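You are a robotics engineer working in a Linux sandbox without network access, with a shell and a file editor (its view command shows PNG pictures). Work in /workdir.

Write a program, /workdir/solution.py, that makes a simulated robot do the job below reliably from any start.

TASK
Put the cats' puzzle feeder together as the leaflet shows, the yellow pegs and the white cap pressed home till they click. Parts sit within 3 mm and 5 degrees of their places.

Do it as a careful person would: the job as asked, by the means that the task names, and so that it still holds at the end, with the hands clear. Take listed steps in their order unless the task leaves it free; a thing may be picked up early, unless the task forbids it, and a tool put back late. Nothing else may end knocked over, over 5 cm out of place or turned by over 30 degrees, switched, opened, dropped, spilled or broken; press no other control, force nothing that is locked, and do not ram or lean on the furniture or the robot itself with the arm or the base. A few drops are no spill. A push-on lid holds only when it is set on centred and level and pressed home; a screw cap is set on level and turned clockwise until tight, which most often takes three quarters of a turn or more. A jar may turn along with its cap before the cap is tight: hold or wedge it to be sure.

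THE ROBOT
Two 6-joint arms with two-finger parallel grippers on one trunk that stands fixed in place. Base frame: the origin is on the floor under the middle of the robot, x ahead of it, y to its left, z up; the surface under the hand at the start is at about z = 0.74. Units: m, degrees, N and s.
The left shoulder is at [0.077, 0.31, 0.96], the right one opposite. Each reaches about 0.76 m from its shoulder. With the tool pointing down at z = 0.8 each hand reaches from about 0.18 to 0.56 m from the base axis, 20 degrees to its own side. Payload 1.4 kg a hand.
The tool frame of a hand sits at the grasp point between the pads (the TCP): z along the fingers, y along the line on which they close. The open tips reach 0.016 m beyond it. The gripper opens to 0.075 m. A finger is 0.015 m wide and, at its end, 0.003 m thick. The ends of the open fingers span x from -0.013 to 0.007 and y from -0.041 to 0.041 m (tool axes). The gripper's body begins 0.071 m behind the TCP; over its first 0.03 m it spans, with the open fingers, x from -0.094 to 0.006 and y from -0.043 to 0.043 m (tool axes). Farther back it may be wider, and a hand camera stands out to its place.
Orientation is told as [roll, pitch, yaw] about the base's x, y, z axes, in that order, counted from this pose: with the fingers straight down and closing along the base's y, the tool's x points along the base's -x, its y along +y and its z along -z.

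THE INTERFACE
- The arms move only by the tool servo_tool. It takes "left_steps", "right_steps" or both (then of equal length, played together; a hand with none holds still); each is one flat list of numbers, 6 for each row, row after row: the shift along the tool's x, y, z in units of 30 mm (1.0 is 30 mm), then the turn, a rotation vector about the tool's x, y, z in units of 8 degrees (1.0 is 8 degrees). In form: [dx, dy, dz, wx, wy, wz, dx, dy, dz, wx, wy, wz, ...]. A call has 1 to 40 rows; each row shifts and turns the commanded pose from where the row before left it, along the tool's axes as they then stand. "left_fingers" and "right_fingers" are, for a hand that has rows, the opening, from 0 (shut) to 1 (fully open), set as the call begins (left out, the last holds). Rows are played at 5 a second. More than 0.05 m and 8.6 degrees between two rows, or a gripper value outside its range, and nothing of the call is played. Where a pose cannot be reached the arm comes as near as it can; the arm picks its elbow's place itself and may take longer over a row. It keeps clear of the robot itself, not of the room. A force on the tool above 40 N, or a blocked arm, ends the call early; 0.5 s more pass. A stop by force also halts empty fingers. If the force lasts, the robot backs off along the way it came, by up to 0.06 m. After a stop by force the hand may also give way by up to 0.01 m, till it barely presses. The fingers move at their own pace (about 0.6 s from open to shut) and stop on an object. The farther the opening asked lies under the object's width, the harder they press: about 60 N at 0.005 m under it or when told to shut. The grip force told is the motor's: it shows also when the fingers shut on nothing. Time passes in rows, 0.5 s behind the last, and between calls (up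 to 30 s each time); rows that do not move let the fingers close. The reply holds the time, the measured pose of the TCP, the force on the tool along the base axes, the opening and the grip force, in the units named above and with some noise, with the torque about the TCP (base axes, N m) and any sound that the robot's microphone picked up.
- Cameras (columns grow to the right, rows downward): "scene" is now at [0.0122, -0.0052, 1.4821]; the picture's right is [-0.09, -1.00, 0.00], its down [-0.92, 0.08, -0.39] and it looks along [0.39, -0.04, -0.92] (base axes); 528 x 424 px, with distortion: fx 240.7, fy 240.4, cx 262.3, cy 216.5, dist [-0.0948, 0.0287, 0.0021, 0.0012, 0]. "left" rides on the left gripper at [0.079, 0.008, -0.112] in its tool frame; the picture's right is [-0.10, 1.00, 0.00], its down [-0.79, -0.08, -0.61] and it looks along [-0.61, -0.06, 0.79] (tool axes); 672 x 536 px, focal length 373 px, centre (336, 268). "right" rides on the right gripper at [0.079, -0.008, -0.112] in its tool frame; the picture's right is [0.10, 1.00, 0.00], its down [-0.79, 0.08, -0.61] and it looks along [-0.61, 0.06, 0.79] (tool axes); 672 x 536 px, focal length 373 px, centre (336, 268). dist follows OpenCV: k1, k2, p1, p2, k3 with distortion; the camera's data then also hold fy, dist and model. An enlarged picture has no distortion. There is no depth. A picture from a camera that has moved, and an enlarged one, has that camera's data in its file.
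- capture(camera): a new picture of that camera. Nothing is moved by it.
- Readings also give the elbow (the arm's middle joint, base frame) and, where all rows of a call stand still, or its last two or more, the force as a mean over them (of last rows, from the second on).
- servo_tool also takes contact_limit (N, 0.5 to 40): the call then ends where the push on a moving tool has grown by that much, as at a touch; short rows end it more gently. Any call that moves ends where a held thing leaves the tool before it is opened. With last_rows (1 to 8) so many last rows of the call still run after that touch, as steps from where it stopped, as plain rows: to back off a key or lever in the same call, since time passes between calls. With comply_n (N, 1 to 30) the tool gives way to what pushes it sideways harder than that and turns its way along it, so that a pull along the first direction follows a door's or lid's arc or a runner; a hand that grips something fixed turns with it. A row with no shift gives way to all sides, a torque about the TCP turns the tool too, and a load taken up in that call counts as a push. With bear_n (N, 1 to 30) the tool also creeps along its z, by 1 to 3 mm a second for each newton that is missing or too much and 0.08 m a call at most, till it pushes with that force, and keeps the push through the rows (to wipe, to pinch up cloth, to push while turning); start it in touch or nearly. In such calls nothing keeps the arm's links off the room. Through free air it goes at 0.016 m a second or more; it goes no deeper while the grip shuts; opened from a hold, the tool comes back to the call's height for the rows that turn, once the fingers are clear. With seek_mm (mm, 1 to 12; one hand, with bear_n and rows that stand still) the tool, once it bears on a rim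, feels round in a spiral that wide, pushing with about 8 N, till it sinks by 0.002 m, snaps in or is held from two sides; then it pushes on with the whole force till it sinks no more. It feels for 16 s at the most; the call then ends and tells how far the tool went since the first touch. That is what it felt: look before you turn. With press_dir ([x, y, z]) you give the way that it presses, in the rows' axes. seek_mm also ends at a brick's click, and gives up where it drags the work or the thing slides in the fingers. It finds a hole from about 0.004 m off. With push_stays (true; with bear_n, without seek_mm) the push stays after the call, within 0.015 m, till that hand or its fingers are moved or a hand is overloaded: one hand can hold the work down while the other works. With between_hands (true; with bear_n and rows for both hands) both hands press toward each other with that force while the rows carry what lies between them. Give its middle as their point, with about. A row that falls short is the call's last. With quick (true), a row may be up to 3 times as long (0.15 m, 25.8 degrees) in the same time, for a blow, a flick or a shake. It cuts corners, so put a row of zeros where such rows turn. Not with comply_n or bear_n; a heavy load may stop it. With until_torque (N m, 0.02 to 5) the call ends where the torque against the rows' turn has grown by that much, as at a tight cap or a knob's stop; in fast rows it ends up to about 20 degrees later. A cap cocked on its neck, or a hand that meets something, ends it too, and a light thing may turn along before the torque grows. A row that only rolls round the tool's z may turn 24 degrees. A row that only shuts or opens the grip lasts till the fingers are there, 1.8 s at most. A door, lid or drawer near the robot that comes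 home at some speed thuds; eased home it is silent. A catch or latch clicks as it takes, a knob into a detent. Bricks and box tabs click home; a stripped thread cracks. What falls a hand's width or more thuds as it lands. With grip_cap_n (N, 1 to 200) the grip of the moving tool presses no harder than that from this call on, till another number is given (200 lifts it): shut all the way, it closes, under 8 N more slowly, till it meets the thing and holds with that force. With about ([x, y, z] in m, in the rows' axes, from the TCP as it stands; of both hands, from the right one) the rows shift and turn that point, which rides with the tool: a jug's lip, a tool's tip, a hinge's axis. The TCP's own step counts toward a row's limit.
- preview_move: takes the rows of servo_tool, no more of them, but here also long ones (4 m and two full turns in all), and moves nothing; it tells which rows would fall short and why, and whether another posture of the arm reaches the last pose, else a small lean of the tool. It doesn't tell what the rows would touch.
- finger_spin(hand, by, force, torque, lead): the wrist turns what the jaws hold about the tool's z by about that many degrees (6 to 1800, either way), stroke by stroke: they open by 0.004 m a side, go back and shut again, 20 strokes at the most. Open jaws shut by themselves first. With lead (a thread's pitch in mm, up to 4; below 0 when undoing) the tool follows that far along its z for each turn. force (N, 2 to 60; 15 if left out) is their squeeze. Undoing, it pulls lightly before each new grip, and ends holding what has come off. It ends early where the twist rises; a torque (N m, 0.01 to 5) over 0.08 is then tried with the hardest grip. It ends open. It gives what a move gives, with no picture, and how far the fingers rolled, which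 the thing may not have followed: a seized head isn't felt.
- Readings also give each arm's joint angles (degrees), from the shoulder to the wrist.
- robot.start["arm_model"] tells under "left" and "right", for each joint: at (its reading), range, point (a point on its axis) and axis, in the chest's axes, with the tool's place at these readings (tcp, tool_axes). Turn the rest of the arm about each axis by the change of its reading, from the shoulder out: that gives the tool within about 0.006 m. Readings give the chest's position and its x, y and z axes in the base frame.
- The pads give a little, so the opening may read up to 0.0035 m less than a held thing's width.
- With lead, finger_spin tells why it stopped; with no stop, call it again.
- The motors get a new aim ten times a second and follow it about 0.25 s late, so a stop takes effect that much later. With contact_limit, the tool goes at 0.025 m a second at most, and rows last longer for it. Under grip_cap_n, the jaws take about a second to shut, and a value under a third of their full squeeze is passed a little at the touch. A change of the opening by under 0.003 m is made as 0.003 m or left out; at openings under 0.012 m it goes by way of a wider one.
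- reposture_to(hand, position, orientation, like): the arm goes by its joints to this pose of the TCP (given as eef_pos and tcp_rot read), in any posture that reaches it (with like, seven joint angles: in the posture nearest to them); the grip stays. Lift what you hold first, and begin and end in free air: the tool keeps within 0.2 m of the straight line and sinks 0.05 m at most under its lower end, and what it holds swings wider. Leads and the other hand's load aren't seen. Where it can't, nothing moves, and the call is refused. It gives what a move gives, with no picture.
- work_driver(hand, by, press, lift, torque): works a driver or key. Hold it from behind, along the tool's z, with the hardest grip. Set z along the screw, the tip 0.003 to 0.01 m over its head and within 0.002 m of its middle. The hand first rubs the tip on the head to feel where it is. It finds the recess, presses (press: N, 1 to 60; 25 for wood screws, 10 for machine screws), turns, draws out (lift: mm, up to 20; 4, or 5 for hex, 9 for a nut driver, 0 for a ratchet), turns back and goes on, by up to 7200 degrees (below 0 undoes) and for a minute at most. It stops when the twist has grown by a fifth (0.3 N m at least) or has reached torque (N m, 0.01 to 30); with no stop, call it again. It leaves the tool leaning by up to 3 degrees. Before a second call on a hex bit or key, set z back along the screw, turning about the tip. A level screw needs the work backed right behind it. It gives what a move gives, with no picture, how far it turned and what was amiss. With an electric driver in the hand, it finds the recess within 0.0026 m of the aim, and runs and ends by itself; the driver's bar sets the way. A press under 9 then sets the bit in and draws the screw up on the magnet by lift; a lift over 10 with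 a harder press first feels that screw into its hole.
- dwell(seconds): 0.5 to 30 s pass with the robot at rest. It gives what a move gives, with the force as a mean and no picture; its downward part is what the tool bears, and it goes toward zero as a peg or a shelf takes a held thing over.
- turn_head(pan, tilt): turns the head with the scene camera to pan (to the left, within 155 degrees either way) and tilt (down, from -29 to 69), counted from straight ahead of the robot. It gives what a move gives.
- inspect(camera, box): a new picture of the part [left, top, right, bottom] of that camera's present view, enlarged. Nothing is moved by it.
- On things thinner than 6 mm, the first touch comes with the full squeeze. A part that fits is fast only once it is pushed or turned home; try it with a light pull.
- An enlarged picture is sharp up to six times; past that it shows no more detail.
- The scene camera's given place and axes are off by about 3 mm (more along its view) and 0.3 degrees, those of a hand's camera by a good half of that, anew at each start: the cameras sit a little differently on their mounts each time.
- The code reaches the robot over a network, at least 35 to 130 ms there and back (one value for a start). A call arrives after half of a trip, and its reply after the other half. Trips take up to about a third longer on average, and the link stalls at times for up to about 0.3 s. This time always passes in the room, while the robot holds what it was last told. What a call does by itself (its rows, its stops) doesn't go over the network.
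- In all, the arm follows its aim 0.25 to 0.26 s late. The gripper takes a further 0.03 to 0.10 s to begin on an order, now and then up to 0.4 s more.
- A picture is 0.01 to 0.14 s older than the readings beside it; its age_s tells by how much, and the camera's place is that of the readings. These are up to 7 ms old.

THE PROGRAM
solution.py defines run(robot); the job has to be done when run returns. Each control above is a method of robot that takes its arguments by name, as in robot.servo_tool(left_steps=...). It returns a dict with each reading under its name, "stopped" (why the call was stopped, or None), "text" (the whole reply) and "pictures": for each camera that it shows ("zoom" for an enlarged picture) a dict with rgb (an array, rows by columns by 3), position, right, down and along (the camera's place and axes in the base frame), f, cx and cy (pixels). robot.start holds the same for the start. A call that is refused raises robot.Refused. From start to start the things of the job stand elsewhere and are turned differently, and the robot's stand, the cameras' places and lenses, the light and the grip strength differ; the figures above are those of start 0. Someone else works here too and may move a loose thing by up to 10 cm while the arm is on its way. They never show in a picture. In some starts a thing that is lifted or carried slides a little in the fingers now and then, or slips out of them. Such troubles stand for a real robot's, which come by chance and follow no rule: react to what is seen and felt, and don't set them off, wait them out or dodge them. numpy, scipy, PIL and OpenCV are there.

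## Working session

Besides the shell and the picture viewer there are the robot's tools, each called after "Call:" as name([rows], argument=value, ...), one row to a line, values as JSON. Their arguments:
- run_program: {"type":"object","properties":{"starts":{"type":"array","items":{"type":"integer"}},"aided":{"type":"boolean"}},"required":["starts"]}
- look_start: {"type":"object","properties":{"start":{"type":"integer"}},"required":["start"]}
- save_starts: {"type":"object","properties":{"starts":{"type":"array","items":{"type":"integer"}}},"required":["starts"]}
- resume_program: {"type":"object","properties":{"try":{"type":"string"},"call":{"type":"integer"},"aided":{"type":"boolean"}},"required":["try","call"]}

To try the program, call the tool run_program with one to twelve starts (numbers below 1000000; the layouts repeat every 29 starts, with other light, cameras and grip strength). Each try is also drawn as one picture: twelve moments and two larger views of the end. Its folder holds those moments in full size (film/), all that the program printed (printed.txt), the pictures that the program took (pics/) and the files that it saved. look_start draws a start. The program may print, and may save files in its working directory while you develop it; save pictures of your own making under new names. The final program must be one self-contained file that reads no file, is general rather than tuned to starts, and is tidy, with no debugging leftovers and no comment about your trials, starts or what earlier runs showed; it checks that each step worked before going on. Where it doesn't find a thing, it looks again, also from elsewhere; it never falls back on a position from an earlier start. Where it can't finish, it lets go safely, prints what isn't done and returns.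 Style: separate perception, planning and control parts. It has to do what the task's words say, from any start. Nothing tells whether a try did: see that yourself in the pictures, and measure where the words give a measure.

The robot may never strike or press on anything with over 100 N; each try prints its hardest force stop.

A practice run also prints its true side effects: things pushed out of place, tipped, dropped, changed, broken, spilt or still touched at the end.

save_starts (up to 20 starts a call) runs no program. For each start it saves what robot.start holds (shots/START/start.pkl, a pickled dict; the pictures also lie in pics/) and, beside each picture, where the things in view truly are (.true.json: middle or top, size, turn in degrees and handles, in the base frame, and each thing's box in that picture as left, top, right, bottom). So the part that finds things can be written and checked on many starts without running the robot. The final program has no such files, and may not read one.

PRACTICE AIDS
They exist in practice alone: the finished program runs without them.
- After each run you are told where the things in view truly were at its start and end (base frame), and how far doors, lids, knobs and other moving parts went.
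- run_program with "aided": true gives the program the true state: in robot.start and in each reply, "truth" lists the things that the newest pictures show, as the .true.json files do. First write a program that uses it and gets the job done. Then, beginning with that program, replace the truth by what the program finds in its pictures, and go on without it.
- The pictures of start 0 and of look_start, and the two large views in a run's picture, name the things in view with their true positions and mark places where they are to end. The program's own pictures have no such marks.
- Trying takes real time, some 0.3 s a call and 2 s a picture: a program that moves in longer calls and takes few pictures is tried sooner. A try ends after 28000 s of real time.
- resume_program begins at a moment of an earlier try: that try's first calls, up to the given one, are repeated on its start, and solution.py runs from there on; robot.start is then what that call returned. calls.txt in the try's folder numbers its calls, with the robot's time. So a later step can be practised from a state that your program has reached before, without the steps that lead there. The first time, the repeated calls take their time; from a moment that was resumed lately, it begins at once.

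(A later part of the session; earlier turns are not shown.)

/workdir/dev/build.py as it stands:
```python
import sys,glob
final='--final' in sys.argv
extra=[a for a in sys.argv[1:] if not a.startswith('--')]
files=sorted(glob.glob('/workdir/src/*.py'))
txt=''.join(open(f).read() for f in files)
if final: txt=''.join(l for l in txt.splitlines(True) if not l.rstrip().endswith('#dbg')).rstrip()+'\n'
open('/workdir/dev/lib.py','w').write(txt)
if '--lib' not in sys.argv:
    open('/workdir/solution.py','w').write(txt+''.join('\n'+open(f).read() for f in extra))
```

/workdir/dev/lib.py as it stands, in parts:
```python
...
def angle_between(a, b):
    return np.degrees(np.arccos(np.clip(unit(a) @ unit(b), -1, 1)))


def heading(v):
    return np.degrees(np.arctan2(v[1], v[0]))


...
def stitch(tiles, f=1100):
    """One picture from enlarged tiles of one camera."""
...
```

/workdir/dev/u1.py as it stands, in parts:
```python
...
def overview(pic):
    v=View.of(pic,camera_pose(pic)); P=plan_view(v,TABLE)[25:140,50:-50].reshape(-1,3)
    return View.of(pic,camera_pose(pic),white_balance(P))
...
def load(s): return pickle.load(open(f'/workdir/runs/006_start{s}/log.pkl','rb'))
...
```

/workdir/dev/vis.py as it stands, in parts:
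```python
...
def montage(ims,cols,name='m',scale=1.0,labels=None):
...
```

View /workdir/start0/pics/000_scene.png

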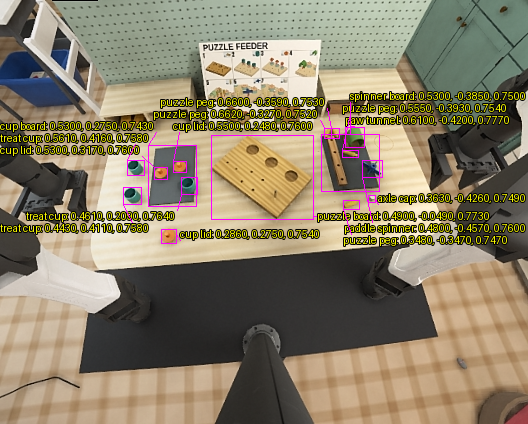

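```bash
cd /workdir/dev && python3 build.py --lib && python3 - <<'E'
from u1 import *
S=pickle.load(open('scenes.pkl','rb'))
for s,(B,parts,trays,walls,table) in S.items():
    print(s,'board',np.round(B[:2,3],3),round(heading(B[:3,0])), 'table x',table[:,0].min().round(2),'y',table[:,1].min().round(2),table[:,1].max().round(2))
    print('   ',' | '.join(f"{n} {p[0,3]:.2f},{p[1,3]:.2f},{(p[2,3]-.74)*1000:.0f} t{angle_between(p[:3,2],Z):.0f}" for n,p in parts))
ims=[]
for s in (1,2,3,4,7,10):
    L,tr=load(s); v=overview(stitch([l['pic'] for l in L if l['tag']=='tile']))
    ims.append(np.uint8(np.clip(v.rgb*255,0,255))[60:,150:1900])
montage(ims,2,scale=.5,labels=[1,2,3,4,7,10])
E
cat /workdir/dev/x6.py | head -60
```

```text
1 board [0.452 0.039] -47 table x 0.19 y -0.56 0.66
    cup 0.52,0.37,24 t1 | cup 0.61,0.34,24 t1 | cup 0.27,0.28,18 t1 | lid 0.40,0.38,19 t17 | lid 0.49,0.52,15 t1 | lid 0.59,0.51,15 t2 | tunnel 0.57,-0.19,28 t22 | peg 0.37,-0.23,10 t85 | peg 0.52,-0.28,15 t96 | peg 0.61,-0.28,15 t87 | peg 0.65,-0.27,14 t87 | spinner 0.52,-0.37,20 t0 | cap 0.37,-0.31,9 t3
2 board [0.55  0.041] 73 table x 0.19 y -0.56 0.65
    cup 0.53,0.34,24 t1 | cup 0.33,0.28,18 t1 | cup 0.46,0.51,18 t0 | lid 0.59,0.41,21 t1 | lid 0.42,0.38,21 t1 | lid 0.63,0.53,15 t3 | tunnel 0.59,-0.27,36 t4 | peg 0.49,-0.29,14 t89 | peg 0.37,-0.25,9 t89 | peg 0.48,-0.25,14 t90 | peg 0.51,-0.20,14 t92 | spinner 0.51,-0.36,20 t0 | cap 0.35,-0.32,9 t84
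3 board [0.434 0.001] -66 table x 0.19 y -0.61 0.6
    cup 0.46,0.27,24 t1 | cup 0.53,0.28,24 t0 | cup 0.61,0.28,24 t1 | lid 0.35,0.32,15 t1 | lid 0.50,0.36,21 t2 | lid 0.60,0.41,19 t15 | tunnel 0.61,-0.41,33 t12 | peg 0.55,-0.39,14 t91 | peg 0.39,-0.25,8 t93 | peg 0.58,-0.31,14 t93 | peg 0.50,-0.28,37 t4 | spinner 0.48,-0.40,20 t0 | cap 0.28,-0.36,9 t3
4 board [0.508 0.083] -52 table x 0.18 y -0.56 0.66
    cup 0.53,0.34,24 t1 | cup 0.61,0.33,24 t0 | cup 0.25,0.26,18 t0 | lid 0.40,0.38,19 t21 | lid 0.53,0.46,17 t12 | lid 0.63,0.44,21 t3 | tunnel 0.56,-0.15,28 t90 | peg 0.35,-0.23,9 t85 | peg 0.69,-0.31,9 t87 | peg 0.42,-0.43,8 t87 | peg 0.66,-0.25,12 t73 | spinner 0.51,-0.32,20 t1 | cap 0.30,-0.32,10 t3
7 board [ 0.442 -0.057] 98 table x 0.19 y -0.66 0.55
    cup 0.46,0.30,24 t0 | cup 0.61,0.25,24 t1 | cup 0.46,0.19,22 t17 | lid 0.31,0.38,15 t1 | lid 0.50,0.42,14 t1 | lid 0.58,0.40,15 t1 | tunnel 0.61,-0.42,38 t1 | peg 0.34,-0.38,8 t91 | peg 0.65,-0.48,8 t93 | peg 0.63,-0.36,14 t94 | peg 0.50,-0.35,37 t5 | spinner 0.52,-0.43,20 t0 | cap 0.39,-0.40,9 t3
10 board [ 0.482 -0.139] 160 table x 0.19 y -0.72 0.5
    cup 0.58,0.18,24 t1 | cup 0.47,0.15,24 t0 | cup 0.66,0.18,24 t1 | lid 0.35,0.21,15 t2 | lid 0.54,0.35,15 t0 | lid 0.57,0.26,21 t1 | tunnel 0.70,-0.57,28 t91 | peg 0.72,-0.37,8 t88 | peg 0.41,-0.39,8 t92 | peg 0.64,-0.42,27 t93 | peg 0.69,-0.42,14 t90 | spinner 0.56,-0.47,21 t1 | cap 0.41,-0.48,9 t179
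13 board [0.438 0.069] -20 table x 0.19 y -0.56 0.66
    cup 0.54,0.35,24 t1 | cup 0.61,0.33,24 t1 | cup 0.39,0.26,18 t1 | lid 0.28,0.35,15 t0 | lid 0.54,0.45,21 t2 | lid 0.62,0.41,21 t2 | tunnel 0.62,-0.39,25 t22 | peg 0.45,-0.35,15 t95 | peg 0.59,-0.21,14 t89 | peg 0.44,-0.29,15 t87 | peg 0.67,-0.26,9 t94 | spinner 0.52,-0.29,21 t0 | cap 0.44,-0.32,16 t5
def quiet(f,*a,**k):
    import io,contextlib
    with contextlib.redirect_stdout(io.StringIO()): return f(*a,**k)
def main(robot):
    A,B,tr=begin(robot,['left']); a=A['left']
    for m,spin in (((-.05,0),0),((.05,.01),60)):
        T,tilt=reach('left',apply(B,(*m,.022+.015)),spin); print('tilt',tilt)
        rad=rot(Z,heading(T[:3,3]-shoulder('left')))
        e=lambda:R1(twist_between(T,a.T)[:3]@rad*1000)
        a.swing(up(T,.06),fingers=.004); quiet(a.see_board,B); a.go(up(T,.02)); quiet(a.see_board,B); a.go(up(T,.05)); a.go(up(T,.05))
        G=a.model.read(T); cur=[up(G,.05)]
        def cmd(dz,step,off=(0,0)):
            N=shifted(G,rad@[off[0],off[1],dz]); a.play(blend(cur[0],N,step)); cur[0]=N
        for step in (.003,.007,.014):
            o=[];o2=[]
            for k in range(4): cmd(.05,.02); cmd(.014,step); o.append(e())
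            for k in range(4): cmd(.035,.02); cmd(-.008,step); o2.append(e())
            print(' step',step,'air',o,'\n     touch',o2,R1(a.force))
        o=[]
        for off in ((.002,0),(-.002,0),(0,.002),(0,-.002),(0,0),(0,.001),(0,0)):
            cmd(.035,.02,off); cmd(-.008,.007,off); o.append(e())
        print(' off',o); o=[]
        for off in ((0,.002),(0,-.002),(0,0),(0,.001),(0,0)):
            cmd(.035,.02,(off[0],off[1]+.006)); cmd(-.008,.007,off); o.append(e())
        print(' slant',o); a.go(up(T,.08))
    w=min(WELLS,key=lambda w:np.linalg.norm(apply(B,(*w,0))-shoulder('left')))
    T,tilt=reach('left',apply(B,(w[0],.0885,.022+.015-.008)),yaw=heading(B[:3,0])); a.swing(up(T,.06),fingers=.04); a.see_board(B); a.go(up(T,.02)); a.go(up(T,-.003)); a.say('at'); a.still(6,0.); a.say('pinch')
    T=a.T
    for k in range(1,5): a.go(shifted(T,[-.025*k,0,0]),step=.01); a.say('drag')
    a.still(3,.04); a.go(up(a.T,.1)); a.swing_q(PARK['left'])
```

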